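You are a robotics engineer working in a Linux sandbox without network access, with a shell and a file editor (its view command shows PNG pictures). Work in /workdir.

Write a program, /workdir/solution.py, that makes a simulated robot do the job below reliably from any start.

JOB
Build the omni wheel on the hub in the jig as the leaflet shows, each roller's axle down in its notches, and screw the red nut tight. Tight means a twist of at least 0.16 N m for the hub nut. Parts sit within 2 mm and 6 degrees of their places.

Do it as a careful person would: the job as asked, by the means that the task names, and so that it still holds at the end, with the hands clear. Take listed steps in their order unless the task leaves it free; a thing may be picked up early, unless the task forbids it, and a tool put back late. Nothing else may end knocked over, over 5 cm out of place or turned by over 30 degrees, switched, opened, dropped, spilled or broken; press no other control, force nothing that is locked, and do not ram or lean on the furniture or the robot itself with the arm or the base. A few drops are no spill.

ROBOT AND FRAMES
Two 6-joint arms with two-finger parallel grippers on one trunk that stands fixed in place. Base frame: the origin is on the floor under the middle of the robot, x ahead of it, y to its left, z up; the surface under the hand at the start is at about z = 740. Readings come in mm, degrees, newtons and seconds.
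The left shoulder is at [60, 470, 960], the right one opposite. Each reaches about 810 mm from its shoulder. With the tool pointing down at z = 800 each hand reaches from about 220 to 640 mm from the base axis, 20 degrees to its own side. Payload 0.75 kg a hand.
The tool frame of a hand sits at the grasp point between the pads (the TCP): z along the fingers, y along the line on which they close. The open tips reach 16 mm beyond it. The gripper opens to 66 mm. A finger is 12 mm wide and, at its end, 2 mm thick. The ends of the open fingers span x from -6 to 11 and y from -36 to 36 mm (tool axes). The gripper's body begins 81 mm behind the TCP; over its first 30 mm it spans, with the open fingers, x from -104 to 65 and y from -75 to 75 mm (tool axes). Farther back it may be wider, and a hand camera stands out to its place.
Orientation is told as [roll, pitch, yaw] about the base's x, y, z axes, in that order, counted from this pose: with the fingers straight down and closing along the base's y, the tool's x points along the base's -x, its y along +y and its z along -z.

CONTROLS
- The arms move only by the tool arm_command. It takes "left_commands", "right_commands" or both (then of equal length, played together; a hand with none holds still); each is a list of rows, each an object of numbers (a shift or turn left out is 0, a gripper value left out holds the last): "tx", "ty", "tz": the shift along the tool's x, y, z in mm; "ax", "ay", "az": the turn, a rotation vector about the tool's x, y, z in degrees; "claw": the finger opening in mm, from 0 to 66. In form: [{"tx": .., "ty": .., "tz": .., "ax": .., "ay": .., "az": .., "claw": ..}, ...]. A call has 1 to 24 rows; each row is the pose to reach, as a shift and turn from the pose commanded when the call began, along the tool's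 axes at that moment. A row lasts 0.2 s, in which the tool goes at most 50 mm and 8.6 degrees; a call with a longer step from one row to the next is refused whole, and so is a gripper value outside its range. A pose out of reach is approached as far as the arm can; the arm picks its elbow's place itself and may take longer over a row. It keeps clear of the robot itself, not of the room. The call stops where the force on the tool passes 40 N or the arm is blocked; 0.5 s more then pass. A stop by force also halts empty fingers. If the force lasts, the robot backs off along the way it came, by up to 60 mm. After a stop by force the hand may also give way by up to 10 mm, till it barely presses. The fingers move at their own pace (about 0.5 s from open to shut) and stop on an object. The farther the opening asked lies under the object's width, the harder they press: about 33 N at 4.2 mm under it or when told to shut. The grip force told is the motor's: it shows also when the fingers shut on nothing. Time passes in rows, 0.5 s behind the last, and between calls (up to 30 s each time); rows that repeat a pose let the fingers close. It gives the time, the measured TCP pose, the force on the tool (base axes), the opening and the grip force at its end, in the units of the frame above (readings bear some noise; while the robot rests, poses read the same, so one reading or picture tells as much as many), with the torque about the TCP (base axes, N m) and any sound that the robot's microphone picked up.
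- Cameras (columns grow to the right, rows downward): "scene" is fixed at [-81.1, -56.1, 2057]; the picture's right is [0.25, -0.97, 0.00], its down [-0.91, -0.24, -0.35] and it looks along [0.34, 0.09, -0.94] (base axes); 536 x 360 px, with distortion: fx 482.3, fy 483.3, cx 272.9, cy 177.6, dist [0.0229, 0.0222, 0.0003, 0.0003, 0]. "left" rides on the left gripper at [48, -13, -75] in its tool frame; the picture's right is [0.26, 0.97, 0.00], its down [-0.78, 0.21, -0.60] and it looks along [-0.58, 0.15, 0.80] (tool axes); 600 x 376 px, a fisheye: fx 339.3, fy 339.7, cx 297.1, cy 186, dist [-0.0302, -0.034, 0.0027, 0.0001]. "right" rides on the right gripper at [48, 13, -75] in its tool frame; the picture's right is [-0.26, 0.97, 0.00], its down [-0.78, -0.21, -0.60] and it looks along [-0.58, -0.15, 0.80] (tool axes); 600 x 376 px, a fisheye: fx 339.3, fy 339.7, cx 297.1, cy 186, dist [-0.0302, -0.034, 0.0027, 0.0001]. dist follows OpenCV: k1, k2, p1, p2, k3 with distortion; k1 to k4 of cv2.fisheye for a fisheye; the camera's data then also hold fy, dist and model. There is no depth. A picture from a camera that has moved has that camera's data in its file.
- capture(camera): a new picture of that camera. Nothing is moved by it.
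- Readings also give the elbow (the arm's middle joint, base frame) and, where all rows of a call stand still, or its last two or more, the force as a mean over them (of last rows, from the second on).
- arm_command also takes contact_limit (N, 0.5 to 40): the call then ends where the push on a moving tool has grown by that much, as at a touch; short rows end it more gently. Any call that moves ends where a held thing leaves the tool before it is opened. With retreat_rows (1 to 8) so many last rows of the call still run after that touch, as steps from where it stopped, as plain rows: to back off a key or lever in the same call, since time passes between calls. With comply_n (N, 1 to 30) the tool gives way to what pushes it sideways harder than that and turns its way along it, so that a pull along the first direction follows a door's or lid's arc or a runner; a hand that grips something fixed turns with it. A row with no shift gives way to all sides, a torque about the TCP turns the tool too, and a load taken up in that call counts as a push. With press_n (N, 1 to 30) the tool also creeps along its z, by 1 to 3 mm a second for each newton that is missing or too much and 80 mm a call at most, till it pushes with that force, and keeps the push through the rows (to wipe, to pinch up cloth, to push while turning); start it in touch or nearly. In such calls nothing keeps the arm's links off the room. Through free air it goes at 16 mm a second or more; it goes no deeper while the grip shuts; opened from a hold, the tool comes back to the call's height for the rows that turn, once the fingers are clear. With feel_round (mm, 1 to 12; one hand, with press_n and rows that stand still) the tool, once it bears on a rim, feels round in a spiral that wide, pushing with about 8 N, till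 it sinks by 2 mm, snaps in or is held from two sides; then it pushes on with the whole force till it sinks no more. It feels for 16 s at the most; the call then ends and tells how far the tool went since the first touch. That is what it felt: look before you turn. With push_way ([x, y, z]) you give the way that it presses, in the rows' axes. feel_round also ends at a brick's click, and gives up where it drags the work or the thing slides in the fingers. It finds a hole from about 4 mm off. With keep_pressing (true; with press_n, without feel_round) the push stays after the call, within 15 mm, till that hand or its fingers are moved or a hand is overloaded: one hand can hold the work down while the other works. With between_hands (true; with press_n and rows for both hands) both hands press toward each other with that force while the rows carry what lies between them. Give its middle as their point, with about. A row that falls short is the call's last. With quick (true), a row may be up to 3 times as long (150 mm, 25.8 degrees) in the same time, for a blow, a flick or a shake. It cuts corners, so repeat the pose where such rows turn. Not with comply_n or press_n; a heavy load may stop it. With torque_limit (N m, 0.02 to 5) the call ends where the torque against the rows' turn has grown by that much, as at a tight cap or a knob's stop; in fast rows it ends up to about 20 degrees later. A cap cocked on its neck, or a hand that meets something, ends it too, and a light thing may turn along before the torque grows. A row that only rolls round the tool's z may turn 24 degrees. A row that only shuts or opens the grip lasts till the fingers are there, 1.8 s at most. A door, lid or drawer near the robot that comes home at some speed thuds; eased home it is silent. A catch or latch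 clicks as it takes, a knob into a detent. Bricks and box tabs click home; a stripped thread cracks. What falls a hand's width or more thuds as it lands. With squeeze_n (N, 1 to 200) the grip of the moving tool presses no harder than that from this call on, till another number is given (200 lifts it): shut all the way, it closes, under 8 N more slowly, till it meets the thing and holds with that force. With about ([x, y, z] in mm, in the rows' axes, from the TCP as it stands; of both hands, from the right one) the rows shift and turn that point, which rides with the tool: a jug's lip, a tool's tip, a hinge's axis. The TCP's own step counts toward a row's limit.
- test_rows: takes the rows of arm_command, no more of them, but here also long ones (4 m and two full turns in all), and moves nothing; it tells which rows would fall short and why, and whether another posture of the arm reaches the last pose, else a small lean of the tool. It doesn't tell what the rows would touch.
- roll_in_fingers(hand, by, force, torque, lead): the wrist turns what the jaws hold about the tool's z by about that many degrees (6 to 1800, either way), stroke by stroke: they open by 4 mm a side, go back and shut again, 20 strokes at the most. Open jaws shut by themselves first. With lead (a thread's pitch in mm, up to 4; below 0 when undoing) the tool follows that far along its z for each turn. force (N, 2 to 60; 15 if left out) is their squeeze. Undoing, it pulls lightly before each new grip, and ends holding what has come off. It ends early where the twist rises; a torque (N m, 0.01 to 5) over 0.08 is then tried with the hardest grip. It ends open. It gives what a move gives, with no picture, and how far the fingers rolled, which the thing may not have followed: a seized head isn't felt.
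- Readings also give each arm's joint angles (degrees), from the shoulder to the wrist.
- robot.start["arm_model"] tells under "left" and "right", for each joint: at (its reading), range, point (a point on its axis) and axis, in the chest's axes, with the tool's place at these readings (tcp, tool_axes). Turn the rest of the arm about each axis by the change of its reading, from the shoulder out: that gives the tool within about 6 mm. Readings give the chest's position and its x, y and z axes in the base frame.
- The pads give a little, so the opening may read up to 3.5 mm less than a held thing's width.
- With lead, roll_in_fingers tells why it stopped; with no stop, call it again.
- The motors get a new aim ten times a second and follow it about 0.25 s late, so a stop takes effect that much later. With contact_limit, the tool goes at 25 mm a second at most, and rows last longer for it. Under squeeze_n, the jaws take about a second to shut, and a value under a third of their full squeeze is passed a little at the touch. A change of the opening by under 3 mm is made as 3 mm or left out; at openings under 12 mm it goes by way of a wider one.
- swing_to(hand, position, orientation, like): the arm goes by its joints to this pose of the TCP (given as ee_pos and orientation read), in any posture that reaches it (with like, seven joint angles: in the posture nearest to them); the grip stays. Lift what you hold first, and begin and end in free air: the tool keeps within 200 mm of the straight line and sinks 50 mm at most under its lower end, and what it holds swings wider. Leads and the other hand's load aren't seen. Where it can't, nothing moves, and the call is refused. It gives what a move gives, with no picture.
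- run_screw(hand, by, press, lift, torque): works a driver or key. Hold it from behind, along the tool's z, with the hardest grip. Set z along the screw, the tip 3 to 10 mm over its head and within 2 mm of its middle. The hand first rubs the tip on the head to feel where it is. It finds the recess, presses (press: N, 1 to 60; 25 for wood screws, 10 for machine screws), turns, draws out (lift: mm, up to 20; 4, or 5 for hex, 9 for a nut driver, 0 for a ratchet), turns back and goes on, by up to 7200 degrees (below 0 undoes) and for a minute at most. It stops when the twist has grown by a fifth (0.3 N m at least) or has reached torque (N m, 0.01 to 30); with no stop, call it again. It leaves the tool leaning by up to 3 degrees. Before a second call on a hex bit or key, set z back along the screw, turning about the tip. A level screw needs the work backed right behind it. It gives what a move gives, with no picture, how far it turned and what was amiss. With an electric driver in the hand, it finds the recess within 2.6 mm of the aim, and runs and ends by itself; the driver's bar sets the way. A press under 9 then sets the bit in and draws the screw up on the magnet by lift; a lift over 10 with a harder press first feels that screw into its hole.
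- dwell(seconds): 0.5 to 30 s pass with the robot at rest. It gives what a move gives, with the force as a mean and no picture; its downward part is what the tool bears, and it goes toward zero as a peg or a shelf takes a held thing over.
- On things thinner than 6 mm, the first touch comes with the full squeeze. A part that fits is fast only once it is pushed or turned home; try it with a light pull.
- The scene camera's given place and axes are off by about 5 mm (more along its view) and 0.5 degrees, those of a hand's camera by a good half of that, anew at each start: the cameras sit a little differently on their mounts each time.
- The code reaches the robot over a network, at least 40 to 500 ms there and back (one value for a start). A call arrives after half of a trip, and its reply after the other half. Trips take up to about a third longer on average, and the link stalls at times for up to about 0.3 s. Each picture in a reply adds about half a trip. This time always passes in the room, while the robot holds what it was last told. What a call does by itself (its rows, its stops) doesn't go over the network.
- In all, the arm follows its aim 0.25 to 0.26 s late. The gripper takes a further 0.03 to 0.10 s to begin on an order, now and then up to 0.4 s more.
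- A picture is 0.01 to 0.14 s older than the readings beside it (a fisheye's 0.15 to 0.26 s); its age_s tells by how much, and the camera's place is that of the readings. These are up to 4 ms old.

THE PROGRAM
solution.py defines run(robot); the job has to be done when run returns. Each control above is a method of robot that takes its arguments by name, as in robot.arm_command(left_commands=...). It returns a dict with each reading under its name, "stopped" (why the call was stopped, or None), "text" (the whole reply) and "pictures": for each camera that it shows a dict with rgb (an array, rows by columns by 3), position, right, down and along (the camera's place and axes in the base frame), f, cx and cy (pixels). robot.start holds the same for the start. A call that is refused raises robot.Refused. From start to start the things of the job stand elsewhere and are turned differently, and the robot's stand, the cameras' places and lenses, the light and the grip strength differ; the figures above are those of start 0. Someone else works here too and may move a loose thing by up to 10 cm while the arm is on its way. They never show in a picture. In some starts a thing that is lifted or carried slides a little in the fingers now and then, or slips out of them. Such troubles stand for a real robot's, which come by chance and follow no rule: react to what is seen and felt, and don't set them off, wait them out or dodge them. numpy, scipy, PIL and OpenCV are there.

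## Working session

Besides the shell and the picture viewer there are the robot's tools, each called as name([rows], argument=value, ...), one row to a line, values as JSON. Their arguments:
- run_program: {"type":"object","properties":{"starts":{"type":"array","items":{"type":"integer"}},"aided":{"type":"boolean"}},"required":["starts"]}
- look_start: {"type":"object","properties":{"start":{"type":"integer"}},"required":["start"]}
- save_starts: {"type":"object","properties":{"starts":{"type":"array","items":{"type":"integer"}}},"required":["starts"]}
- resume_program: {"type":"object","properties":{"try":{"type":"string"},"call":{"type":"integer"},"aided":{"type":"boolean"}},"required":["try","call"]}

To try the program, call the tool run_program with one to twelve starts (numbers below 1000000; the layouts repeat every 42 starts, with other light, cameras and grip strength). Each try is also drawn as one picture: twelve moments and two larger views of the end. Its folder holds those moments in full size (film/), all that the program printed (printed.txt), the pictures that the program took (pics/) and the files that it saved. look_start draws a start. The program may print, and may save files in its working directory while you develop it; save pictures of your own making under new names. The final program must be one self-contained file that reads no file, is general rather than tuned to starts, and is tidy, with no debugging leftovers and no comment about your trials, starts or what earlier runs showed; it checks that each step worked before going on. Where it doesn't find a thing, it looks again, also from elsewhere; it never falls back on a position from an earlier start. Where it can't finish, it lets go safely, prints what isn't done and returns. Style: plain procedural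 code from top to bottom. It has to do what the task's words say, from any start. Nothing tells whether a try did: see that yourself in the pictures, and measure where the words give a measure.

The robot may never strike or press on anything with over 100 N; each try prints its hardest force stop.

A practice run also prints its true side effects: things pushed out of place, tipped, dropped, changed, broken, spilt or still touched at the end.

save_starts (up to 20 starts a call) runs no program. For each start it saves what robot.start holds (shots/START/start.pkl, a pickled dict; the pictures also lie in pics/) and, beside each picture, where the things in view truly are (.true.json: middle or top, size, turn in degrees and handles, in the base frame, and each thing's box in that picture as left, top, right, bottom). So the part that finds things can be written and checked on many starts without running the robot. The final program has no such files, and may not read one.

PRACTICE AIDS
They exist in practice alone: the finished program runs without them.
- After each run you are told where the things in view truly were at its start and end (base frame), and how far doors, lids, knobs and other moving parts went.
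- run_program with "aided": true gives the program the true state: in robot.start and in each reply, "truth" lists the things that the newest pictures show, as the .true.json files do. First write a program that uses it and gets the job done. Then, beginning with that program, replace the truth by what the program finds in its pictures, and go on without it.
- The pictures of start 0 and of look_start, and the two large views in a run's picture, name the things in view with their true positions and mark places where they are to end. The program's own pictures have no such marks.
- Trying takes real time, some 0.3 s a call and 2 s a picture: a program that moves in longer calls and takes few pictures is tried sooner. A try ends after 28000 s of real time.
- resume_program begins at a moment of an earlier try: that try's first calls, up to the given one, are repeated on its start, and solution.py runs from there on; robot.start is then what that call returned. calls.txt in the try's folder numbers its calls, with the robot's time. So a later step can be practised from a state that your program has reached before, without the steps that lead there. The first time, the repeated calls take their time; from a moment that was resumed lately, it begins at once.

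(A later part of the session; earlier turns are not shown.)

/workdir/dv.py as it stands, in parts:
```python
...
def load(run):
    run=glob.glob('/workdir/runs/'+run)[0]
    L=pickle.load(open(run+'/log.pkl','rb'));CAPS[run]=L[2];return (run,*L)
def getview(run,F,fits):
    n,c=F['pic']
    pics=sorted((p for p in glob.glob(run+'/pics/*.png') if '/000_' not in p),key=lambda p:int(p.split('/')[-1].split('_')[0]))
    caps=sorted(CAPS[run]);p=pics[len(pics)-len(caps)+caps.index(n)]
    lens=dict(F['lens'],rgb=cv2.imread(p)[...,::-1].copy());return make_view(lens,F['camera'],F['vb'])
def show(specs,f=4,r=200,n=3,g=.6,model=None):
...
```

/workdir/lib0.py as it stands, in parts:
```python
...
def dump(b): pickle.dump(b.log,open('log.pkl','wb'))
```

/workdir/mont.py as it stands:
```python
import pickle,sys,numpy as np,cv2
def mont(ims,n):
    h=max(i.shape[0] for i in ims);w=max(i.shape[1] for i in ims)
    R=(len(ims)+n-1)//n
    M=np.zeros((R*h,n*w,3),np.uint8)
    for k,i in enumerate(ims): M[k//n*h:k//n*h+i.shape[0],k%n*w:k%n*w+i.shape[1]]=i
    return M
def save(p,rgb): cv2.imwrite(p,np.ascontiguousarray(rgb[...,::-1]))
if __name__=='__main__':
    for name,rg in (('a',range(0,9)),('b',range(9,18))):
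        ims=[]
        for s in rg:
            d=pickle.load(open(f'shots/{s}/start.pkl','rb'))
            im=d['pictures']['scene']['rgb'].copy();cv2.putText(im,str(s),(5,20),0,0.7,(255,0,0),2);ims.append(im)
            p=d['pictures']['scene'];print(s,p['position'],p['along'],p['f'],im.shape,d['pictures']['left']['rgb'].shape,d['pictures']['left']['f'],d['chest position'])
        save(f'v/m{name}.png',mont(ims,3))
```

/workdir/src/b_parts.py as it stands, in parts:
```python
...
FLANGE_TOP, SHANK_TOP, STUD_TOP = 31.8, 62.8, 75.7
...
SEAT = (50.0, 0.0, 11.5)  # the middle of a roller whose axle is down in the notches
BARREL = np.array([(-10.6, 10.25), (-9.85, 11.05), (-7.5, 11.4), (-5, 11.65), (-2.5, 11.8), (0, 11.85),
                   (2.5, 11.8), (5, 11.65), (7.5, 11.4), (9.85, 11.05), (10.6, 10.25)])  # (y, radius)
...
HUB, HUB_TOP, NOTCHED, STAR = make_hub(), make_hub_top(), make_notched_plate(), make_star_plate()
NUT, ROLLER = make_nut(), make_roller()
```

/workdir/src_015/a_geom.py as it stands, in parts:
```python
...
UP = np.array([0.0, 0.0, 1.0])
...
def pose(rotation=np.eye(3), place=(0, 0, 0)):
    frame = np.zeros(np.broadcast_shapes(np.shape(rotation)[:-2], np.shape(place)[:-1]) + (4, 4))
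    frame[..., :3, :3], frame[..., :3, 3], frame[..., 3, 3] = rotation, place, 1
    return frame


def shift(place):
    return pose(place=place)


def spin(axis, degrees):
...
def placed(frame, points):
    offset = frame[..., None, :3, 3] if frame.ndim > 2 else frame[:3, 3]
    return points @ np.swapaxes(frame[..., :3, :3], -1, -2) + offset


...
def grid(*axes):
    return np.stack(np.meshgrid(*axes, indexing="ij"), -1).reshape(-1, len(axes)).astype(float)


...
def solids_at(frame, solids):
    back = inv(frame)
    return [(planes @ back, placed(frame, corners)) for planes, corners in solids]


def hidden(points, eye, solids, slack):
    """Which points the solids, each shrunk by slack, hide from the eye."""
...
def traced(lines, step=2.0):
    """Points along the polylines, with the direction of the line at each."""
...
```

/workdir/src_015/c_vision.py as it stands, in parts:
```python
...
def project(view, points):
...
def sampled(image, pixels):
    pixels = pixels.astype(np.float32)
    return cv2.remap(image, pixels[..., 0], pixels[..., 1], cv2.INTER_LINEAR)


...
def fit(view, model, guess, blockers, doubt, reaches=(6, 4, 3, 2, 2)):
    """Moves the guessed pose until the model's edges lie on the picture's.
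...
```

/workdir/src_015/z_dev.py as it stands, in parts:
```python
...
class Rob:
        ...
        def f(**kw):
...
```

```bash
cd /workdir && grep -n "checkpoint" runs/021_start1/log.txt; awk '$1>=447 && $1<=560' runs/021_start1/log.txt | cut -c1-190 | grep -v nudge | head -150
```

```text
18:  18    46 === checkpoint 1
83:  64   107 === checkpoint 2
169: 117   178 === checkpoint 3
246: 163   234 === checkpoint 4
339: 219   297 === checkpoint 5
411: 259   340 === checkpoint 6
522: 324   413 === checkpoint 7
610: 384   506 === checkpoint 8
720: 447   572 === checkpoint 9
840: 513   643 === checkpoint 10
3088:    steps[k]();checkpoint(k+1)
 447   572   fit notched plate #447 330 0.91 d [-0.2  0.3  0.3] own [-0.2  0.3  0.3] rot [0.  0.  0.1]
 447   572   fit roller #447 32 0.67 d [-0.3  0.3  1.2] own [-0.4 -0.   1.2] rot [ 0.  -0.  -0.1]
 447   572  check_roller right . roller[526. -55. 783.] <[525.6 -54.9 783.3] y-44.8 t0.1> -> True
 447   572 -> True
 447   572 === checkpoint 9
 447   572 locate roller
 447   572 -> roller[401. -34. 752.]
 447   572 plan_move roller[401. -34. 752.] [.] -> plan(right 1.8 g10 <[490.3 -69.7 783.3] y-89.8 t0.1>)
 447   572 take roller[401. -34. 752.] plan(right 1.8 g10 <[490.3 -69.7 783.3] y-89.8 t0.1>)
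 448   577  travel right <[383.7 -34.8 816. ] y-77.7 t15.0> err [-0.7  0.8 -0.9] [-0. -0.  0.] j [ 57.  52.  66. -12.  52. -38.] True
 449   577  fit roller #449 24 0.39 d [-5.6 -8.2  9.2] own [-4.6 -6.8 10.7] rot [-0.1  0.  -9.1]
 449   577 -> False
 449   577 locate roller
 449   577  examine roller[401. -34. 752.] 50
 451   584   travel right <[394.8 -38.2 816.9] y-150.0 t5.0> err [-0.7  1.1  1.3] [-0.  -0.1  0.4] j [53. 56. 57. -1. 63. 24.] True
 452   584   fit roller #452 62 1.00 d [-2.8  0.2 -0.6] own [-0.8  2.7 -0.4] rot [ 0.6 -0.  -1.1]
 452   584  -> True
 452   584 -> roller[398. -34. 752.]
 452   584 plan_move roller[398. -34. 752.] [.] -> plan(right 0.2 g9 <[490.3 -69.7 783.3] y-89.8 t0.1>)
 452   584 take roller[398. -34. 752.] plan(right 0.2 g9 <[490.3 -69.7 783.3] y-89.8 t0.1>)
 453   588  travel right <[397.1 -33.8 818.4] y161.5 t4.2> err [ 0.5 -0.  -3. ] [-0.2  0.2  0. ] j [53. 60. 50. -3. 70. 74.] True
 454   588  fit roller #454 62 1.00 d [ 0.2 -0.4 -0.3] own [ 0.4  0.3 -0.2] rot [-0.1 -0.  -0.5]
 455   590  travel right <[399.1 -34.9 793.4] y161.0 t4.1> err [0.1 2.4 1.6] [ 0.1 -0.2  0.2] j [53. 61. 50. -3. 67. 74.] True
 456   590  fit roller #456 62 1.00 d [ 0.  -0.2  0. ] own [0.2 0.1 0. ] rot [ 0.2 -0.   0.3]
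 460   595  glide right [399.1 -35.1 748. ] [ 0.1 -0.  -1. ] 8 -> 8.3
 462   597  glide right [399.1 -35.1 748. ] [ 0.1 -0.  -1. ] 0.3 -> 0.1
 463   599  set_claw right 0 -> None
 464   601  move_straight right [ 0.  0. 25.] -> True
 465   601  fit roller #465 42 0.68 d [ 0.  -0.  -0.5] own [-0.   0.  -0.5] rot [ 0.5  0.  -0.1]
 465   601 -> True
 465   601 seat_roller roller[397. -36. 774.] plan(right 0.2 g9 <[490.3 -69.7 783.3] y-89.8 t0.1>)
 465   601  hover right <[490.3 -69.7 783.3] y-89.8 t5.0> 28
 466   604   travel right <[492.6 -70.7 834.8] y179.7 t6.7> err [0.4 0.3 0.7] [-0.1  0.1 -0.2] j [42. 63. 39.  2. 72. 43.] True
 467   604   fit notched plate #467 311 0.91 d [ 0.7 -0.3 -0.4] own [ 0.7 -0.3 -0.4] rot [ 0. -0.  0.]
 467   604   fit roller #467 46 0.74 d [-0.2  0.   0.3] own [-0.1 -0.2  0.2] rot [ 0.6 -0.   0.2]
 468   606   travel right <[492.9 -70.8 822.5] y179.5 t6.3> err [-0.6  1.5  0.7] [-0.2 -0.2  0. ] j [42. 64. 39.  2. 71. 43.] True
 469   606   fit notched plate #469 290 0.93 d [-0.1 -0.2  0.1] own [-0.1 -0.2  0.1] rot [-0. -0. -0.]
 469   606   fit roller #469 42 0.68 d [ 0.   0.  -0.1] own [-0.   0.  -0.1] rot [ 0.2  0.  -0.1]
 469   606  -> True
 469   606  line_up right <[490.3 -69.7 783.3] y-89.8 t0.1> 16.5 [1.6 0.9]
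 471   607    fit notched plate #471 285 0.93 d [ 0.3 -0.4 -0.4] own [ 0.3 -0.4 -0.4] rot [ 0. -0. -0.]
 471   607    fit roller #471 38 0.61 d [-0.1 -0.   0.1] own [ 0.  -0.1  0.1] rot [-0.1 -0.   0.1]
 473   609    fit notched plate #473 267 0.88 d [-0.2  0.4  0.5] own [-0.2  0.4  0.5] rot [-0.  0.  0.]
 473   609    fit roller #473 40 0.65 d [ 0.  -0.  -0.1] own [ 0.   0.  -0.1] rot [ 0.2 -0.   0. ]
 475   610    fit notched plate #475 272 0.91 d [-0.2 -0.1 -0.1] own [-0.2 -0.1 -0.1] rot [ 0. -0.  0.]
 475   610    fit roller #475 41 0.66 d [ 0.1 -0.  -0. ] own [ 0.   0.1 -0. ] rot [-0.2 -0.  -0.1]
 475   610   glide right [490.3 -69.7 783.3] [-0. -0. -1.] 16.5 -> 16.5
 475   610  -> True
 477   612   fit notched plate #477 264 0.90 d [ 0.2 -0.1 -0.2] own [ 0.2 -0.1 -0.2] rot [-0.1 -0.  -0.1]
 477   612   fit roller #477 39 0.63 d [-0.  -0.   0.1] own [-0.  -0.   0.1] rot [-0.2 -0.  -0. ]
 479   613   fit notched plate #479 272 0.92 d [-0.2  0.2  0.4] own [-0.2  0.2  0.4] rot [1.  0.3 0.5]
 479   613   fit roller #479 39 0.63 d [-0.1  0.   0.1] own [-0.  -0.1  0.1] rot [-0.1  0.   0. ]
 481   615   fit notched plate #481 280 0.91 d [ 0.2 -0.   0.9] own [ 0.2 -0.   0.9] rot [2.4 0.7 0.3]
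 481   615   fit roller #481 39 0.63 d [ 0.  -0.  -0.1] own [ 0.   0.  -0.1] rot [-0.1 -0.   0.1]
 482   616  glide right [490.3 -69.7 783.3] [-0. -0. -1.] 2 -> 13.1
 483   618  move_straight right [ 0.   0.  16.9] -> True
 483   618  hover right <[490.1 -69.7 783.6] y-89.6 t5.1> 28
 484   620   travel right <[492.6 -70.7 834.8] y179.7 t6.7> err [ 0.6  0.2 -1.8] [-0.2  0.1  0.1] j [41. 62. 42.  5. 68. 40.] True
 485   620   fit notched plate #485 291 0.85 d [ 0.2 -1.5 -0.8] own [ 0.2 -1.5 -0.8] rot [-3.4 -1.  -0.3]
 485   620   fit roller #485 41 0.66 d [ 0.   0.  -0.1] own [-0.   0.  -0.1] rot [ 0.4 -0.  -0.1]
 486   622   travel right <[492.6 -70.7 822.9] y179.8 t6.5> err [-0.5 -1.1 -2.1] [-0.3  0.6  0.3] j [42. 65. 39.  2. 71. 41.] True
 487   622   fit notched plate #487 283 0.89 d [-0.1  0.  -0.4] own [-0.1  0.  -0.4] rot [ 0. -0.  0.]
 487   622   fit roller #487 41 0.66 d [ 0.1 -0.1 -0.1] own [ 0.1  0.1 -0.1] rot [-0.2 -0.   0. ]
 487   622  -> True
 487   622  line_up right <[490.3 -69.7 783.3] y-89.8 t0.1> 16.5 [1.6 0.9]
 489   623    fit notched plate #489 294 0.93 d [-0.   0.1  0.1] own [-0.   0.1  0.1] rot [ 0. -0.  0.]
 489   623    fit roller #489 33 0.53 d [-0.1  0.1  0.1] own [-0.1 -0.1  0.1] rot [ 0.2  0.  -0.4]
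 491   625    fit notched plate #491 269 0.92 d [ 0.2 -0.  -0. ] own [ 0.2 -0.  -0. ] rot [-0. -0. -0.]
 491   625    fit roller #491 38 0.61 d [ 0.2 -0.1 -0.3] own [ 0.1  0.2 -0.3] rot [-0.5  0.  -0.3]
 493   626    fit notched plate #493 274 0.92 d [-0.3  0.2 -0.2] own [-0.3  0.2 -0.2] rot [-0. -0. -0.]
 493   626    fit roller #493 35 0.59 d [-0.3  0.1  0.5] own [-0.1 -0.3  0.5] rot [-0.  -0.   0.4]
 495   628    fit notched plate #495 268 0.92 d [ 0.  -0.3 -0. ] own [ 0.  -0.3 -0. ] rot [ 0.   0.1 -0. ]
 495   628    fit roller #495 35 0.56 d [-0.1  0.   0.4] own [-0.1 -0.1  0.4] rot [-0.4  0.   0.3]
 495   628   glide right [490.3 -69.7 783.3] [-0. -0. -1.] 16.5 -> 16.5
 497   630   fit notched plate #497 254 0.89 d [-0.1 -0.  -0.2] own [-0.1 -0.  -0.2] rot [-0.1  0.1 -0. ]
 497   630   fit roller #497 36 0.61 d [ 0.2 -0.1 -0.4] own [ 0.1  0.2 -0.4] rot [0.  0.  0.1]
 497   630  -> True
 499   631   fit notched plate #499 248 0.87 d [0.3 0.3 0.2] own [0.3 0.3 0.2] rot [ 0.  -0.1 -0. ]
 499   631   fit roller #499 31 0.54 d [ 0.2 -0.1 -0.2] own [ 0.1  0.2 -0.2] rot [-0.1 -0.   0.2]
 501   632   fit notched plate #501 254 0.90 d [ 0.1 -0.3  0.3] own [ 0.1 -0.3  0.3] rot [-0.  -0.1  0. ]
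 501   632   fit roller #501 19 0.41 d [-1.1  0.5  1.8] own [-0.7 -1.1  1.7] rot [ 0.1 -0.  -0.1]
 501   632   fit roller #501 21 0.44 d [-0.7  0.4  1.4] own [-0.5 -0.7  1.3] rot [ 0.2 -0.  -0.1]
 503   634   fit notched plate #503 249 0.88 d [ 0.  -0.1  0. ] own [ 0.  -0.1  0. ] rot [0.1 0.  0. ]
 503   634   fit roller #503 27 0.51 d [-0.1  0.1  0.4] own [-0.2 -0.1  0.3] rot [ 0.2  0.  -0. ]
 505   636   fit notched plate #505 251 0.91 d [ 0.   0.  -0.3] own [ 0.   0.  -0.3] rot [-0.   0.1  0.2]
 505   636   fit roller #505 29 0.59 d [ 0.  -0.   0.1] own [-0.   0.   0.1] rot [0.3 0.  0.1]
 507   637   fit notched plate #507 242 0.90 d [ 0.1  0.2 -0.1] own [ 0.1  0.2 -0.1] rot [ 0.1 -0.1  0. ]
 507   637   fit roller #507 28 0.58 d [-0.3 -0.   0.1] own [-0.  -0.3  0.1] rot [ 0.4 -0.  -0. ]
 509   639   fit notched plate #509 242 0.87 d [0.1 0.1 0.4] own [0.1 0.1 0.4] rot [ 0.  0. -0.]
 509   639   fit roller #509 25 0.58 d [-0.2  0.1  0.4] own [-0.2 -0.2  0.4] rot [0.4 0.  0.1]
 509   639  glide right [490.3 -69.7 783.3] [-0. -0. -1.] 2 -> 2.0
 510   639  fit notched plate #510 237 0.89 d [0.  0.1 0.1] own [0.  0.1 0.1] rot [ 0.3 -0.  -0. ]
 510   639  RELEASE [-0.7 -0.1  2. ] axle [-0.6  0.6] inhand [ 3.7  0.3 10.3]
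 510   639  let_go right
 511   641   set_claw right 41.7 -> None
 512   643   move_straight right [ 0.  0. 32.] -> True
 513   643   fit notched plate #513 328 0.90 d [-0.2 -0.3 -0.1] own [-0.2 -0.3 -0.1] rot [-0.3 -0.2 -0. ]
 513   643   fit roller #513 37 0.77 d [-0.   0.5  1.8] own [-0.5  0.   1.8] rot [ 0.  -0.  -0.1]
 513   643  check_roller right . roller[490. -70. 783.] <[490.3 -69.7 783.3] y-89.8 t0.1> -> True
 513   643 -> True
 513   643 === checkpoint 10
 513   643 inspect_rollers
 514   647  travel right <[473.6 -39.5 869.1] y-119.8 t10.0> err [ 0.7 -1.  -5.7] [-0.4  0.3 -0.3] j [ 46.  61.  38.   1.  71. -14.] True
 515   647  fit notched plate #515 445 0.83 d [-1.4  0.6 -0.4] own [-1.4  0.6 -0.4] rot [-0.3  0.2 -0.1]
 515   647  fit roller #515 12 1.00 d [ 0.  -0.   0.5] own [-0.   0.   0.5] rot [ 0. -0. -0.]
 515   647  fit roller #515 41 0.95 d [-0.  -0.2  0.7] own [-0.2  0.   0.7] rot [ 0.  0. -0.]
 515   647  fit roller #515 40 0.83 d [ 0.2  0.  -0.2] own [-0.2  0.  -0.2] rot [-0. -0.  0.]
 515   647  fit roller #515 39 0.61 d [ 1.3  1.3 -1.3] own [ 1.8 -0.  -1.3] rot [0.  0.  0.1]
 515   647  fit roller #515 25 0.83 d [-1.5 -1.5  7.8] own [2.1 0.  7.8] rot [-0.   0.  -0.1]
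 515   647  fit roller #515 33 0.82 d [-0.7 -0.   1.1] own [-0.7 -0.   1.1] rot [ 0.  -0.  -0.1]
 515   647  fit roller #515 34 0.72 d [-0.5  0.5  1.5] own [-0.8 -0.   1.5] rot [ 0.  0. -0.]
 515   647  fit roller #515 40 0.83 d [-0.   0.3  1.9] own [-0.3  0.   1.9] rot [-0. -0. -0.]
 516   650  travel right <[441.9   2.1 845.9] y-119.5 t15.0> err [-2.3  2.4 -0.1] [ 0.1 -0.   0.1] j [52. 60. 44. -1. 61. -7.] True
 517   650   fit notched plate #517 401 0.85 d [-0.2 -1.2 -0.8] own [-0.2 -1.2 -0.8] rot [ 0.1  0.1 -0.1]
 517   650   fit roller #517 43 0.88 d [-0.   0.   0.8] own [0.  0.  0.8] rot [-0. -0.  0.]
 517   650  check_roller right . roller[455.  16. 783.] <[454.7  15.5 783.3] y135.2 t0.1> -> True
 518   653  travel right <[451.2 -61.6 848.1] y-120.0 t5.0> err [ 1.5 -0.1 -2.3] [-0.  -0.  -0.1] j [ 45.  58.  47.   2.  71. -15.] True
 519   653   fit notched plate #519 478 0.86 d [0.5 0.4 1.1] own [0.5 0.4 1.1] rot [ 0.  -0.1 -0. ]
 519   653   fit roller #519 43 0.67 d [-0.7 -0.7  3.4] own [ 1.  -0.   3.4] rot [ 0.  0. -0.]
 520   655   travel right <[451.9 -60.3 843.2] y-120.0 t5.0> err [ 1.  -0.1  1.7] [ 0.1 -0.1 -0.1] j [ 45.  58.  46.   2.  71. -14.] True
 521   655   fit notched plate #521 470 0.86 d [ 0.1  0.1 -0.2] own [ 0.1  0.1 -0.2] rot [-0. -0.  0.]
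 521   655   fit roller #521 42 0.66 d [-2.2 -2.2  6.8] own [ 3.2 -0.   6.8] rot [ 0.  0. -0.]
 522   658   travel right <[448.4 -66.5 867.7] y-120.0 t5.0> err [-1.   0.6 -1.9] [-0.2  0.1 -0.1] j [ 45.  55.  48.   2.  73. -14.] True
 523   658   fit notched plate #523 505 0.88 d [0.  0.2 0.4] own [0.  0.2 0.4] rot [-0.  0.  0.]
 523   658   fit roller #523 37 0.58 d [-1.9 -2.   6.5] own [ 2.7 -0.   6.5] rot [ 0.   0.  -0.1]
 523   658   seek_on_wheel right . roller[455. -55. 789.]
 523   658    fit notched plate #523 491 0.88 d [ 0.  0. -0.] own [ 0.  0. -0.] rot [ 0. -0.  0.]
 523   658    fit roller #523 48 0.75 d [-0.5  0.6 -4.8] own [-0.  -0.8 -4.8] rot [-0.4  0.   0.1]
 523   658  check_roller right . roller[454. -55. 784.] <[454.9 -55.2 783.2] y-134.8 t0.1> -> False
 523   658 -> False
 523   658 locate roller
 523   658 -> roller[454. -55. 784.]
 523   658 plan_move roller[454. -55. 784.] [.] -> plan(right 0.3 g10 <[454.9 -55.2 783.2] y-134.8 t0.1>)
 523   658 take roller[454. -55. 784.] plan(right 0.3 g10 <[454.9 -55.2 783.2] y-134.8 t0.1>)
 525   665  travel right <[453.  -61.4 850.4] y135.3 t5.1> err [ 0.7 -0.6 -2.4] [-0.1  0.2 -0. ] j [45. 58. 46.  1. 72. 91.] True
 526   665  fit roller #526 51 0.82 d [ 2.1 -2.2 -1.7] own [ 0.2  3.1 -1.7] rot [6.1 0.  0.9]
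 527   667  travel right <[453.4 -58.9 825.7] y135.7 t7.6> err [0.6 1.6 1.2] [ 0.4 -0.  -0.2] j [48. 60. 46. -5. 69. 95.] True
 528   667  fit roller #528 34 0.55 d [ 0.6 -1.2  0.7] own [0.4 1.4 0.6] rot [1.3 0.  1.8]
 532   672  glide right [457.8 -58.1 780.5] [ 0.1 -0.  -1. ] 8 -> 8.5
 534   674  glide right [457.8 -58.1 780.5] [ 0.1 -0.  -1. ] 0.3 -> 0.9
 535   676  set_claw right 0 -> None
 536   678  move_straight right [ 0.  0. 25.] -> True
 537   678  fit roller #537 35 0.56 d [-2.5  2.8  0.9] own [-0.5 -3.6  1.4] rot [-1.6 -0.  -0.3]
 537   678 -> True
 537   678 seat_roller roller[454. -57. 806.] plan(right 0.3 g10 <[454.9 -55.2 783.2] y-134.8 t0.1>)
 537   678  hover right <[454.9 -55.2 783.2] y45.2 t5.1> 28
 539   686   travel right <[449.4 -50.  832. ] y-46.3 t5.2> err [-0.9  1.5 -3.4] [-0.2  0.1  0. ] j [ 47.  61.  44.   1.  70. -86.] True
 540   686   fit notched plate #540 385 0.88 d [-2.  -1.5 -0.7] own [-2.  -1.5 -0.7] rot [ 0.2 -0.1 -0.4]
 540   686   fit roller #540 41 0.66 d [-0.1  0.4 -0.5] own [ 0.1  0.3 -0.6] rot [-0.6 -0.  -0.7]
 541   689   travel right <[449.5 -50.5 820.6] y-45.6 t5.3> err [ 1.   0.2 -1.8] [-0.1  0.   0.1] j [ 46.  61.  47.   2.  67. -88.] True
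```

```bash
cd /workdir && python3 - <<'E'
from dv import *
show([('021_start1',515),('021_start1',519),('021_start1',521),('021_start1',523)],f=4,r=260,n=2)
E
```

```text
(no output)
```

View /workdir/v/a.png

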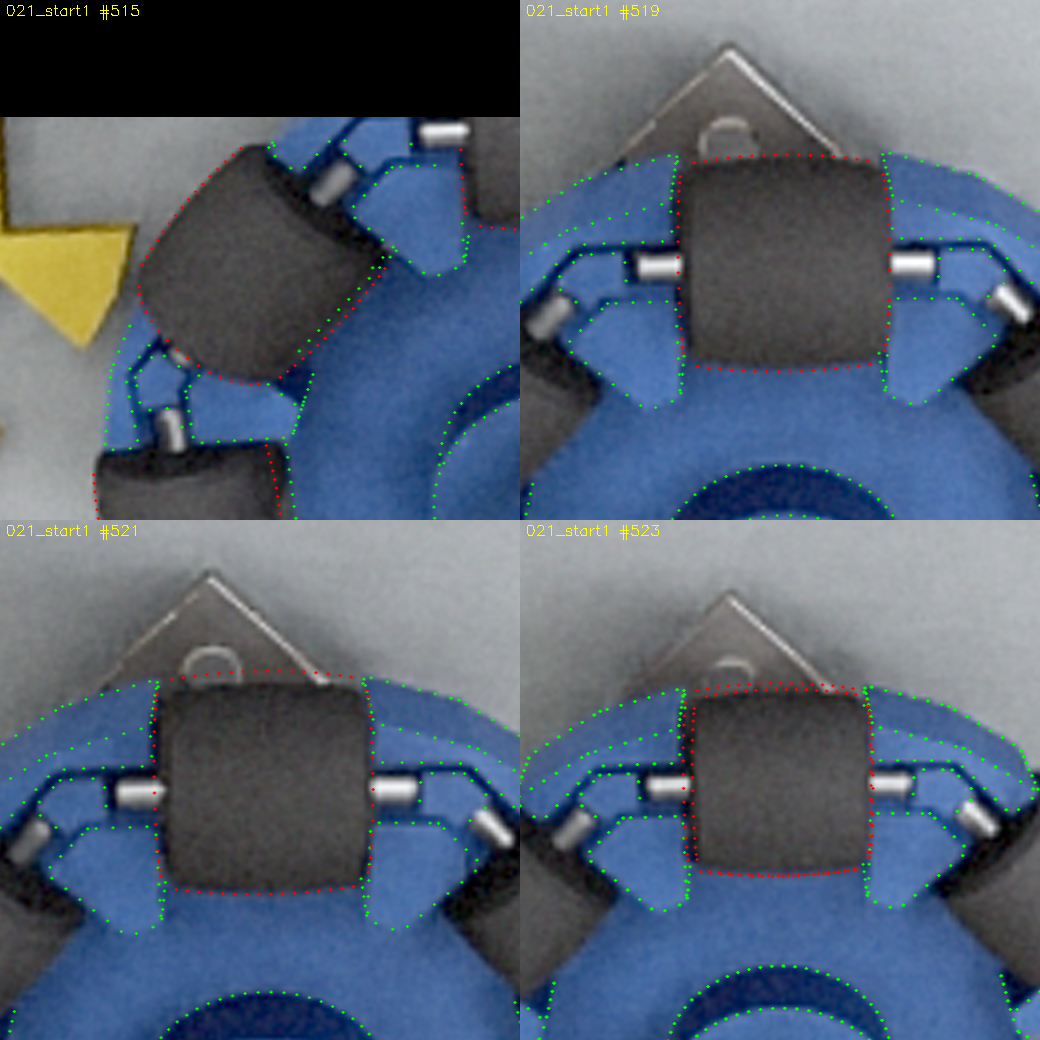

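```bash
cd /workdir && awk '$1>=541 && $1<=800' runs/021_start1/log.txt | cut -c1-170 | grep -v "nudge\|travel\|fit notched" | head -120
```

```text
 542   689   fit roller #542 32 0.52 d [ 0.1  0.  -0.1] own [ 0.1 -0.1 -0.1] rot [-0.5 -0.  -0.4]
 542   689  -> True
 542   689  line_up right <[454.9 -55.2 783.2] y-134.8 t0.1> 16.5 [1.6 0.9]
 544   690    fit roller #544 35 0.56 d [-0.  -0.1 -0.1] own [-0.1 -0.  -0.1] rot [-1.3  0.   0.2]
 546   692    fit roller #546 36 0.58 d [-0.1  0.1 -0.3] own [ 0.   0.2 -0.3] rot [-1.2  0.   0.1]
 548   693    fit roller #548 35 0.56 d [0.  0.  0.2] own [0.1 0.  0.2] rot [-0.4 -0.  -0.4]
 550   695    fit roller #550 34 0.55 d [-0.   0.2 -0.2] own [ 0.1  0.2 -0.2] rot [-0.5 -0.  -0.4]
 550   695   glide right [454.9 -55.2 783.2] [-0. -0. -1.] 16.5 -> 16.2
 550   695  -> True
 552   696   fit roller #552 31 0.52 d [ 0.  -0.1  0.2] own [-0.  -0.1  0.2] rot [-0.1 -0.  -0.2]
 554   698   fit roller #554 34 0.62 d [-0.1  0.2 -0.2] own [ 0.   0.2 -0.2] rot [ 0.1 -0.  -0.2]
 556   699   fit roller #556 32 0.65 d [ 0.  -0.   0.1] own [ 0.  -0.   0.1] rot [ 0.5  0.  -0.2]
 558   701   fit roller #558 35 0.71 d [ 0.  -0.1  0.1] own [ 0.  -0.1  0.1] rot [ 0.4 -0.  -0. ]
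 560   702   fit roller #560 33 0.67 d [-0.1  0.1 -0.1] own [ 0.   0.2 -0.1] rot [ 0.2 -0.  -0.2]
 560   702  glide right [454.9 -55.2 783.2] [-0. -0. -1.] 2 -> 2.2
 561   702  RELEASE [0.1 0.2 2.1] axle [-1.5 -1.6] inhand [6.8 0.1 9.8]
 561   702  let_go right
 562   705   set_claw right 41.9 -> None
 563   707   move_straight right [ 0.  0. 32.] -> True
 564   707   fit roller #564 41 0.85 d [ 0.3  0.3 -0.1] own [-0.4  0.  -0.1] rot [-0. -0.  0.]
 564   707  check_roller right . roller[455. -55. 783.] <[454.9 -55.2 783.2] y-134.8 t0.1> -> True
 564   707 -> True
 564   707 inspect_rollers
 566   712  fit roller #566 11 1.00 d [ 0.  -0.   0.4] own [-0.   0.   0.4] rot [ 0. -0. -0.]
 566   712  fit roller #566 43 0.93 d [ 0.  -0.6  1.1] own [-0.6  0.   1.1] rot [ 0.   0.  -0.1]
 566   712  fit roller #566 42 0.88 d [0.4 0.  0.1] own [-0.4  0.   0.1] rot [-0. -0. -0.]
 566   712  fit roller #566 43 0.67 d [ 1.7  1.7 -2.3] own [ 2.4 -0.  -2.3] rot [ 0. -0. -0.]
 566   712  fit roller #566 28 0.88 d [-1.8 -1.8  8.7] own [ 2.5 -0.   8.7] rot [ 0. -0.  0.]
 566   712  fit roller #566 31 0.84 d [-0.8 -0.   0.9] own [-0.8 -0.   0.9] rot [ 0. -0. -0.]
 566   712  fit roller #566 38 0.81 d [-0.5  0.5  1.5] own [-0.8 -0.   1.5] rot [-0.  0.  0.]
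 566   712  fit roller #566 36 0.75 d [-0.   0.3  2. ] own [-0.3 -0.   2. ] rot [ 0. -0.  0.]
 568   715   fit roller #568 43 0.88 d [ 0.  -0.   1.1] own [-0.   0.   1.1] rot [-0. -0.  0.]
 568   715  check_roller right . roller[455.  16. 783.] <[454.7  15.5 783.3] y135.2 t0.1> -> True
 570   717   fit roller #570 39 0.63 d [-2.4 -2.5  3.6] own [-3.5 -0.   3.6] rot [-0.  0. -0.]
 572   721   fit roller #572 43 0.69 d [-1.6 -1.6  2.7] own [-2.3 -0.   2.7] rot [-0.   0.  -0.1]
 574   724   fit roller #574 39 0.63 d [ 0.4  0.4 -0.4] own [ 0.5 -0.  -0.4] rot [ 0. -0.  0.]
 574   724  check_roller right . roller[525.  16. 783.] <[525.4  15.8 783.3] y45.2 t0.1> -> True
 576   726   fit roller #576 32 0.50 d [-1. -1.  4.] own [1.4 0.  4. ] rot [-0.  0.  0.]
 578   728   fit roller #578 33 0.52 d [-0.8 -0.8  3.4] own [1.1 0.  3.4] rot [-0.  0.  0.]
 580   731   fit roller #580 36 0.56 d [-0.7 -0.7  3.6] own [1.  0.  3.6] rot [-0.  0.  0.]
 580   731   seek_on_wheel right . roller[455. -55. 789.]
 580   731    fit roller #580 48 0.75 d [ 0.2 -0.7 -4. ] own [ 0.3  0.6 -4. ] rot [-0.5 -0.   0.8]
 580   731  check_roller right . roller[455. -56. 785.] <[454.9 -55.2 783.2] y-134.8 t0.1> -> False
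 580   731 -> False
 580   731 locate roller
 580   731 -> roller[455. -56. 785.]
 580   731 plan_move roller[455. -56. 785.] [.] -> plan(right 0.3 g10 <[454.9 -55.2 783.2] y-134.8 t0.1>)
 580   731 take roller[455. -56. 785.] plan(right 0.3 g10 <[454.9 -55.2 783.2] y-134.8 t0.1>)
 582   737  fit roller #582 45 0.92 d [-0.5 -0.3 -1.4] own [-0.6  0.1 -1.3] rot [-0.1  0.  -1.3]
 584   739  fit roller #584 43 0.88 d [ 0.2 -0.2 -0. ] own [-0.1 -0.3 -0. ] rot [ 0.1 -0.   0.2]
 588   743  glide right [455.1 -56.1 781.2] [ 0.1  0.1 -1. ] 8 -> 8.0
 590   745  glide right [455.1 -56.1 781.2] [ 0.1  0.1 -1. ] 0.3 -> 0.7
 591   747  set_claw right 0 -> None
 592   749  move_straight right [ 0.  0. 25.] -> True
 593   749  fit roller #593 36 0.58 d [ 0.7 -0.6 -1.7] own [-0.  -0.9 -1.7] rot [-0.4  0.   0. ]
 593   749 -> True
 593   749 seat_roller roller[452. -58. 804.] plan(right 0.3 g10 <[454.9 -55.2 783.2] y-134.8 t0.1>)
 593   749  hover right <[454.9 -55.2 783.2] y45.2 t5.1> 28
 595   751   fit roller #595 41 0.66 d [0. 0. 0.] own [0. 0. 0.] rot [ 0.1  0.  -0.2]
 597   753   fit roller #597 46 0.74 d [ 0.  -0.   0.1] own [ 0.  -0.1  0.1] rot [ 0.2  0.  -0.1]
 597   753  -> True
 597   753  line_up right <[454.9 -55.2 783.2] y-134.8 t0.1> 16.5 [1.6 0.9]
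 599   755    fit roller #599 39 0.63 d [-0.   0.  -0.3] own [ 0.   0.  -0.3] rot [-0.5 -0.   0.2]
 601   756    fit roller #601 37 0.60 d [-0.  -0.   0.3] own [-0.  -0.   0.3] rot [-0.3 -0.  -0.1]
 603   758    fit roller #603 36 0.58 d [-0.1  0.1 -0.3] own [-0.   0.1 -0.3] rot [-0.3 -0.  -0.1]
 603   758   glide right [454.9 -55.2 783.2] [-0. -0. -1.] 16.5 -> 16.4
 605   759   fit roller #605 33 0.53 d [0.  0.  0.1] own [ 0.  -0.   0.1] rot [-0.1 -0.  -0.2]
 605   759  -> True
 607   761   fit roller #607 34 0.55 d [ 0.  -0.   0.1] own [-0.  -0.   0.1] rot [-0.  -0.  -0.1]
 609   762   fit roller #609 33 0.54 d [-0.  0.  0.] own [0. 0. 0.] rot [ 0.2 -0.   0.1]
 611   764   fit roller #611 34 0.65 d [ 0.1 -0.1  0. ] own [-0.  -0.1  0. ] rot [ 0.4 -0.  -0. ]
 613   766   fit roller #613 34 0.68 d [ 0.  -0.1  0.2] own [-0.  -0.1  0.2] rot [ 0.6 -0.  -0.1]
 615   767   fit roller #615 33 0.67 d [ 0.  -0.   0.2] own [-0.  -0.   0.2] rot [ 0.3 -0.  -0.1]
 617   769   fit roller #617 27 0.55 d [-0.5  0.7 -1.3] own [ 0.1  0.8 -1.3] rot [ 0.4  0.  -0.3]
 617   769  glide right [454.9 -55.2 783.2] [-0. -0. -1.] 2 -> 0.0
 618   769  RELEASE [ 0.3 -0.   0. ] axle [-0.5  1.1] inhand [ 4.2 -0.1 12. ]
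 618   769  let_go right
 619   772   set_claw right 41.7 -> None
 620   774   move_straight right [ 0.  0. 32.] -> True
 621   774   fit roller #621 43 0.90 d [0.1 0.1 0.1] own [-0.1  0.   0.1] rot [-0.  -0.   0.1]
 621   774  check_roller right . roller[455. -55. 783.] <[454.9 -55.2 783.2] y-134.8 t0.1> -> True
 621   774 -> True
 621   774 inspect_rollers
 623   778  fit roller #623 12 0.92 d [-0.   0.  -0.1] own [ 0.1 -0.  -0.1] rot [-0. -0.  0.]
 623   778  fit roller #623 45 0.96 d [ 0.  -0.2  0.4] own [-0.2  0.   0.4] rot [ 0.  0. -0.]
 623   778  fit roller #623 43 0.90 d [0.4 0.  0.2] own [-0.4  0.   0.2] rot [-0. -0.  0.]
 623   778  fit roller #623 34 0.53 d [ 1.7  1.7 -2.5] own [ 2.4 -0.  -2.5] rot [ 0. -0.  0.]
 623   778  fit roller #623 21 0.58 d [1.2 1.2 6.7] own [-1.7 -0.   6.7] rot [0.  0.  0.1]
 623   778  fit roller #623 28 0.80 d [-0.5 -0.   0.3] own [-0.5 -0.   0.3] rot [ 0.  -0.  -0.1]
 623   778  fit roller #623 35 0.74 d [-0.5  0.5  1.6] own [-0.7  0.   1.6] rot [-0.  0. -0.]
 623   778  fit roller #623 36 0.75 d [-0.   0.3  2. ] own [-0.3 -0.   2. ] rot [-0.  0.  0.]
 625   781   fit roller #625 42 0.86 d [ 0.  -0.   0.9] own [-0.   0.   0.9] rot [-0. -0.  0.]
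 625   781  check_roller right . roller[455.  16. 783.] <[454.7  15.5 783.3] y135.2 t0.1> -> True
 627   784   fit roller #627 36 0.58 d [-2.4 -2.4  3.5] own [-3.4 -0.   3.5] rot [-0.  0. -0.]
 629   787   fit roller #629 42 0.68 d [-1.7 -1.7  2.6] own [-2.3 -0.   2.6] rot [-0.   0.  -0.1]
 631   790   fit roller #631 38 0.61 d [ 0.1  0.1 -0.1] own [ 0.2 -0.  -0.1] rot [ 0. -0.  0.]
 631   790  check_roller right . roller[525.  16. 783.] <[525.4  15.8 783.3] y45.2 t0.1> -> True
 633   793   fit roller #633 42 0.66 d [-0.8 -0.8  3. ] own [1.1 0.  3. ] rot [-0.  0.  0.]
 635   795   fit roller #635 32 0.50 d [-1.5 -1.5  4.5] own [2.1 0.  4.5] rot [-0. -0.  0.]
 637   798   fit roller #637 32 0.50 d [-2.  -2.   6.1] own [2.8 0.  6.1] rot [-0.  0.  0.]
 637   798   seek_on_wheel right . roller[455. -55. 789.]
 637   798    fit roller #637 40 0.82 d [ 35.8 -14.3  -4.9] own [16.3 34.9 -4.9] rot [-0.2 -0.  -2. ]
 637   798  check_roller right . roller[491. -69. 784.] <[454.9 -55.2 783.2] y-134.8 t0.1> -> False
 637   798 -> False
 637   798 locate roller
 637   798 -> roller[491. -69. 784.]
 637   798 plan_move roller[491. -69. 784.] [.] -> plan(right 5.0 g9 <[454.9 -55.2 783.2] y-134.8 t0.1>)
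 637   798 take roller[491. -69. 784.] plan(right 5.0 g9 <[454.9 -55.2 783.2] y-134.8 t0.1>)
 639   803  fit roller #639 29 0.88 d [ 0.3 -0.7  0.9] own [0.7 0.3 1. ] rot [ 0.6  0.  -1.5]
 641   805  fit roller #641 25 0.86 d [ 0.9 -0.4 -2.2] own [ 0.5  0.9 -2.1] rot [0.5 0.  0.2]
 645   809  glide right [492.5 -70.2 780.4] [ 0.1  0.1 -1. ] 8 -> 6.4
 647   811  glide right [492.5 -70.2 780.4] [ 0.1  0.1 -1. ] 0.3 -> 0.5
 648   813  set_claw right 0 -> None
 649   815  move_straight right [ 0.  0. 25.] -> True
 650   815  fit roller #650 36 0.58 d [-0.1 -0.   0.8] own [-0.  -0.1  0.8] rot [-0.5  0.   0.1]
 650   815 -> True
 650   815 seat_roller roller[491. -72. 807.] plan(right 5.0 g9 <[454.9 -55.2 783.2] y-134.8 t0.1>)
 650   815  hover right <[454.9 -55.2 783.2] y45.2 t5.1> 28
 653   822   fit roller #653 39 0.63 d [ 0.2 -0.2  0.6] own [ 0.  -0.3  0.6] rot [ 0.3  0.  -0.1]
 655   824   fit roller #655 32 0.52 d [-0.1  0.2 -0.6] own [-0.   0.2 -0.6] rot [ 0.2  0.  -0.1]
```

```bash
cd /workdir && cat > e18.py <<'E'
from dv import *
import collections
def cases(runs):
    for r in runs:
        run,fits,moves,truth=load(r)
        for F in fits:
            if F['model']!='notched plate' or F['share']<0.7 or abs(F['guess'][2,3]-771.8)>2: continue
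            n=F['pic'][0];T=truth.get(n)
            if not T: continue
            yield run,fits,F,n,T
if __name__=='__main__':
    for run,fits,F,n,T in cases(['021_start1']):
        print(type(T),T[:3] if isinstance(T,list) else T);break
E
python3 e18.py | cut -c1-900
```

```text
<class 'list'> [{'name': 'notched plate', 'centre': [490.0, -20.0, 779.0], 'size': [117.0, 117.0, 15.0], 'yaw': 90.0, 'tilt': 0, 'foot_top_z': [772.0, 787.0]}, {'name': 'star plate', 'centre': [545.0, -137.0, 748.0], 'size': [117.0, 117.0, 17.0], 'yaw': -95.0, 'tilt': 0, 'foot_top_z': [740.0, 757.0]}, {'name': 'rubber roller', 'centre': [389.0, 49.0, 752.0], 'size': [24.0, 33.0, 24.0], 'yaw': 115.0, 'tilt': 0, 'foot_top_z': [740.0, 764.0]}]
```

```bash
cd /workdir && cat > e18.py <<'E'
from dv import *
import collections
def cases(runs):
    for r in runs:
        run,fits,moves,truth=load(r)
        for F in fits:
            if F['model']!='notched plate' or F['share']<0.7 or abs(F['guess'][2,3]-771.8)>2: continue
            n=F['pic'][0];T=truth.get(n)
            if not T: continue
            pl=[t for t in T if t['name']=='notched plate']
            if not pl or abs(pl[0]['centre'][2]-779)>1 or any(t['name']=='star plate' and t['centre'][2]>760 for t in T): continue
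            yield run,fits,F,n,T,pl[0]
def flanks(eye):
    y,radius=BARREL[1:-1].T
    bearing, distance = np.arctan2(eye[2], eye[0]), np.hypot(eye[0], eye[2])
    graze = np.arccos(np.clip((radius + np.gradient(radius, y) * (eye[1] - y)) / distance, -1, 1))
    return traced([np.c_[radius * np.cos(bearing + side * graze), y, radius * np.sin(bearing + side * graze)] for side in (1, -1)],1.2)
FL=SimpleNamespace(**{**vars(ROLLER),'edges':flanks})
def feats(v,seat,bl):
    eye=v.camera[:3,3]
    s=fit(v,FL,seat,bl,(1,0.01,0.2,0.01,0.01,0.2),(4,3,2,2))
    out=[s.count,s.share,placed(inv(seat),s.pose[:3,3])[0]]
    for side in (1,-1):
        P=placed(seat,grid([0],side*np.array([13,14,15,15.7]),[1.0]))
        px=project(v,P)
        ok=~hidden(P,eye,v.blockers,-1.5)&~hidden(P,eye,bl+solids_at(seat,ROLLER.solids[1:]),0.0)&(px>3).all(1)&(px<(596,372)).all(1)
        if ok.sum()<2: out+=[np.nan,np.nan];continue
        c=np.array([sampled(v.smooth,project(v,P[ok]+dx*seat[:3,0])[None])[0].mean(0) for dx in (-0.8,0,0.8)])
        k=(c[:,0]/c[:,2]).argmax();out+=[c[k,0]/c[k,2],c[k,0]]
    return out
if __name__=='__main__':
    rows=[]
    for run,fits,F,n,T,pl in list(cases(sys.argv[2:]))[::int(sys.argv[1])]:
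        v=getview(run,F,fits);off=np.array(pl['centre'][:2])-F['guess'][:2,3]
        rl=np.array([t['centre'] for t in T if t['name']=='rubber roller']).reshape(-1,3)
        hub=solids_at(F['pose']@shift(-UP*FLANGE_TOP),HUB.solids)+solids_at(F['pose'],NOTCHED.solids)
        S=F['pose']@spin('z',np.arange(0,360,45))@shift(SEAT);G=F['guess']@spin('z',np.arange(0,360,45))@shift(SEAT)
        held=[f for f in fits if f['pic'][0]==n and f['model']=='roller' and f['doubt'][0]==0.7]
        if held: continue
        for seat,g in zip(S,G):
            d=norm(rl-(g[:3,3]+np.r_[off,0.7]),axis=1).min() if len(rl) else 99
            lab='in' if d<2.5 else 'near' if d<25 else 'empty'
            rows.append((run[-10:],n,lab,*feats(v,seat,hub)))
            if lab=='in':
                for dx in (-4,4): rows.append((run[-10:],n,'off',*feats(v,seat@shift((dx,0,-4.6)),solids_at(seat@shift((dx,0,-4.6))@inv(seat),hub))))
    pickle.dump(rows,open('v/seat.pkl','wb'))
    for lab in ('in','empty','off','near'):
        A=np.array([r[3:] for r in rows if r[2]==lab],float)
        if not len(A): continue
        print(lab,len(A));V=A[A[:,0]>=0]
        for k,name in enumerate('count share radial rb1 r1 rb2 r2'.split()): print('  ',name,np.nanpercentile(V[:,k],[0,2,10,25,50,75,90,98,100]),np.isfinite(V[:,k]).sum())
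E
time python3 e18.py 1 021_start1 021_start0 2>&1 | tail -40
```

```text
in 430
   count [ 0.  0.  0.  6. 17. 26. 30. 32. 32.] 430
   share [0.   0.   0.   0.35 0.82 0.97 1.   1.   1.  ] 430
   radial [-0.77 -0.61 -0.51 -0.2   0.    0.18  0.4   0.71  0.97] 430
   rb1 [0.8  0.82 0.86 0.89 0.93 0.97 0.99 1.07 1.23] 189
   r1 [ 22.31  51.38  72.4   98.16 123.31 153.59 168.33 213.05 225.6 ] 189
   rb2 [0.81 0.82 0.87 0.91 0.95 0.98 1.02 1.1  1.57] 189
   r2 [  8.84  38.58  55.33  69.06 101.73 147.16 175.86 217.47 249.54] 189
empty 118
   count [ 0.  0.  0.  0.  0.  3.  6. 13. 17.] 118
   share [0.   0.   0.   0.   0.   0.12 0.23 0.53 0.81] 118
   radial [-2.05 -1.11 -0.53 -0.12  0.    0.11  0.6   1.14  2.87] 118
   rb1 [0.1  0.11 0.16 0.2  0.32 0.46 0.56 0.71 0.94] 47
   r1 [ 4.18  4.92  9.75 16.04 31.67 53.14 68.68 80.28 96.37] 47
   rb2 [0.12 0.12 0.16 0.21 0.31 0.46 0.65 0.83 1.08] 47
   r2 [ 5.23  5.54  9.72 16.58 27.87 44.15 57.86 81.18 96.82] 47
off 860
   count [ 0.   0.   0.   0.   6.  11.  15.1 18.  32. ] 860
   share [0.   0.   0.   0.   0.22 0.44 0.59 0.82 1.  ] 860
   radial [-2.67 -1.96 -0.79 -0.29  0.    0.29  1.    2.07  2.73] 860
   rb1 [0.13 0.2  0.25 0.28 0.34 0.69 0.95 1.06 1.89] 379
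   r1 [  1.97   7.29  18.83  28.06  40.74  58.72 117.84 173.01 209.45] 379
   rb2 [0.15 0.18 0.23 0.25 0.3  0.78 0.99 1.11 1.37] 387
   r2 [  3.01   8.    15.97  23.41  29.77  48.01 105.55 151.64 227.6 ] 387
near 4
   count [ 0.    0.72  3.6   9.   12.5  13.5  14.4  14.88 15.  ] 4
   share [0.   0.03 0.16 0.39 0.54 0.68 0.87 0.97 1.  ] 4
   radial [-0.45 -0.44 -0.39 -0.3  -0.13  0.08  0.22  0.29  0.31] 4
   rb1 [1.03 1.03 1.03 1.03 1.03 1.03 1.03 1.03 1.03] 1
   r1 [114.48 114.48 114.48 114.48 114.48 114.48 114.48 114.48 114.48] 1
   rb2 [0.92 0.92 0.93 0.95 0.98 0.99 1.   1.   1.  ] 3
   r2 [ 54.66  56.1   61.87  72.68  90.71 143.09 174.52 191.29 195.48] 3
real	0m14.134s
user	0m13.930s
sys	0m0.300s
```

```bash
cd /workdir && python3 - <<'E'
import pickle,numpy as np,collections
np.set_printoptions(suppress=True,linewidth=200,precision=2)
rows=pickle.load(open('v/seat.pkl','rb'))
C=collections.Counter()
for r in rows:
    c,s,x,a,_,b,_=r[3:]
    st=[v for v in (a,b) if v==v]
    ok=len(st) and min(st)>0.7 and c>=8 and s>0.45 and abs(x)<1.3
    ok2=(not st or min(st)>0.7) and c>=20 and s>0.8 and abs(x)<1.3
    C[r[2],len(st),bool(ok),bool(ok2)]+=1
    if r[2] in('empty',) and (ok or ok2): print(r[:3],np.array(r[3:]))
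    if r[2]=='in' and st and not ok: print(r[:3],np.array(r[3:]))
for k in sorted(C): print(k,C[k])
E
```

```text
('021_start1', 160, 'in') [14.    0.44  0.25  0.86 99.91   nan   nan]
('021_start1', 256, 'in') [ 7.    0.24 -0.37  1.07 56.75   nan   nan]
('021_start1', 376, 'in') [ 11.     0.34   0.31   1.05  80.72   0.99 249.54]
('021_start1', 379, 'in') [  0.     0.    -0.      nan    nan   0.94 175.35]
('021_start1', 444, 'in') [13.    0.43  0.09   nan   nan  0.98 60.53]
('021_start1', 510, 'in') [ 6.    0.24 -0.77   nan   nan  0.81 65.81]
('021_start1', 564, 'in') [ 0.    0.    0.    0.9  99.71   nan   nan]
('021_start1', 621, 'in') [  0.     0.     0.     0.89 102.92    nan    nan]
('021_start1', 621, 'in') [ 8.    0.44 -0.5    nan   nan  0.88 75.33]
('021_start0', 216, 'in') [11.    0.34  0.43   nan   nan  1.18 21.78]
('021_start0', 219, 'in') [  0.     0.     0.      nan    nan   0.92 170.64]
('021_start0', 261, 'in') [ 10.     0.31   0.78   0.97 126.23    nan    nan]
('021_start0', 308, 'in') [ 9.    0.43  0.14  0.98 92.48  1.09 85.87]
('021_start0', 348, 'in') [12.    0.4   0.12  1.08 30.35   nan   nan]
('021_start0', 351, 'in') [ 0.    0.    0.     nan   nan  1.04 44.95]
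('021_start0', 396, 'in') [12.    0.38 -0.27   nan   nan  0.95 77.31]
('021_start0', 396, 'in') [  0.     0.     0.     0.94 152.83    nan    nan]
('021_start0', 504, 'in') [13.    0.43  0.21   nan   nan  1.06 34.4 ]
('021_start0', 507, 'in') [ 0.    0.    0.    1.06 65.18   nan   nan]
('021_start0', 513, 'in') [12.    0.41  0.38  0.82 74.62   nan   nan]
('empty', 0, False, False) 42
('empty', 1, False, False) 58
('empty', 2, False, False) 18
('in', 0, False, False) 135
('in', 0, False, True) 7
('in', 1, False, False) 18
('in', 1, True, False) 93
('in', 1, True, True) 87
('in', 2, False, False) 2
('in', 2, True, False) 19
('in', 2, True, True) 69
('near', 0, False, False) 1
('near', 1, False, False) 1
('near', 1, True, False) 1
('near', 2, True, False) 1
('off', 0, False, False) 286
('off', 1, False, False) 360
('off', 1, True, False) 22
('off', 2, False, False) 142
('off', 2, True, False) 49
('off', 2, True, True) 1
```

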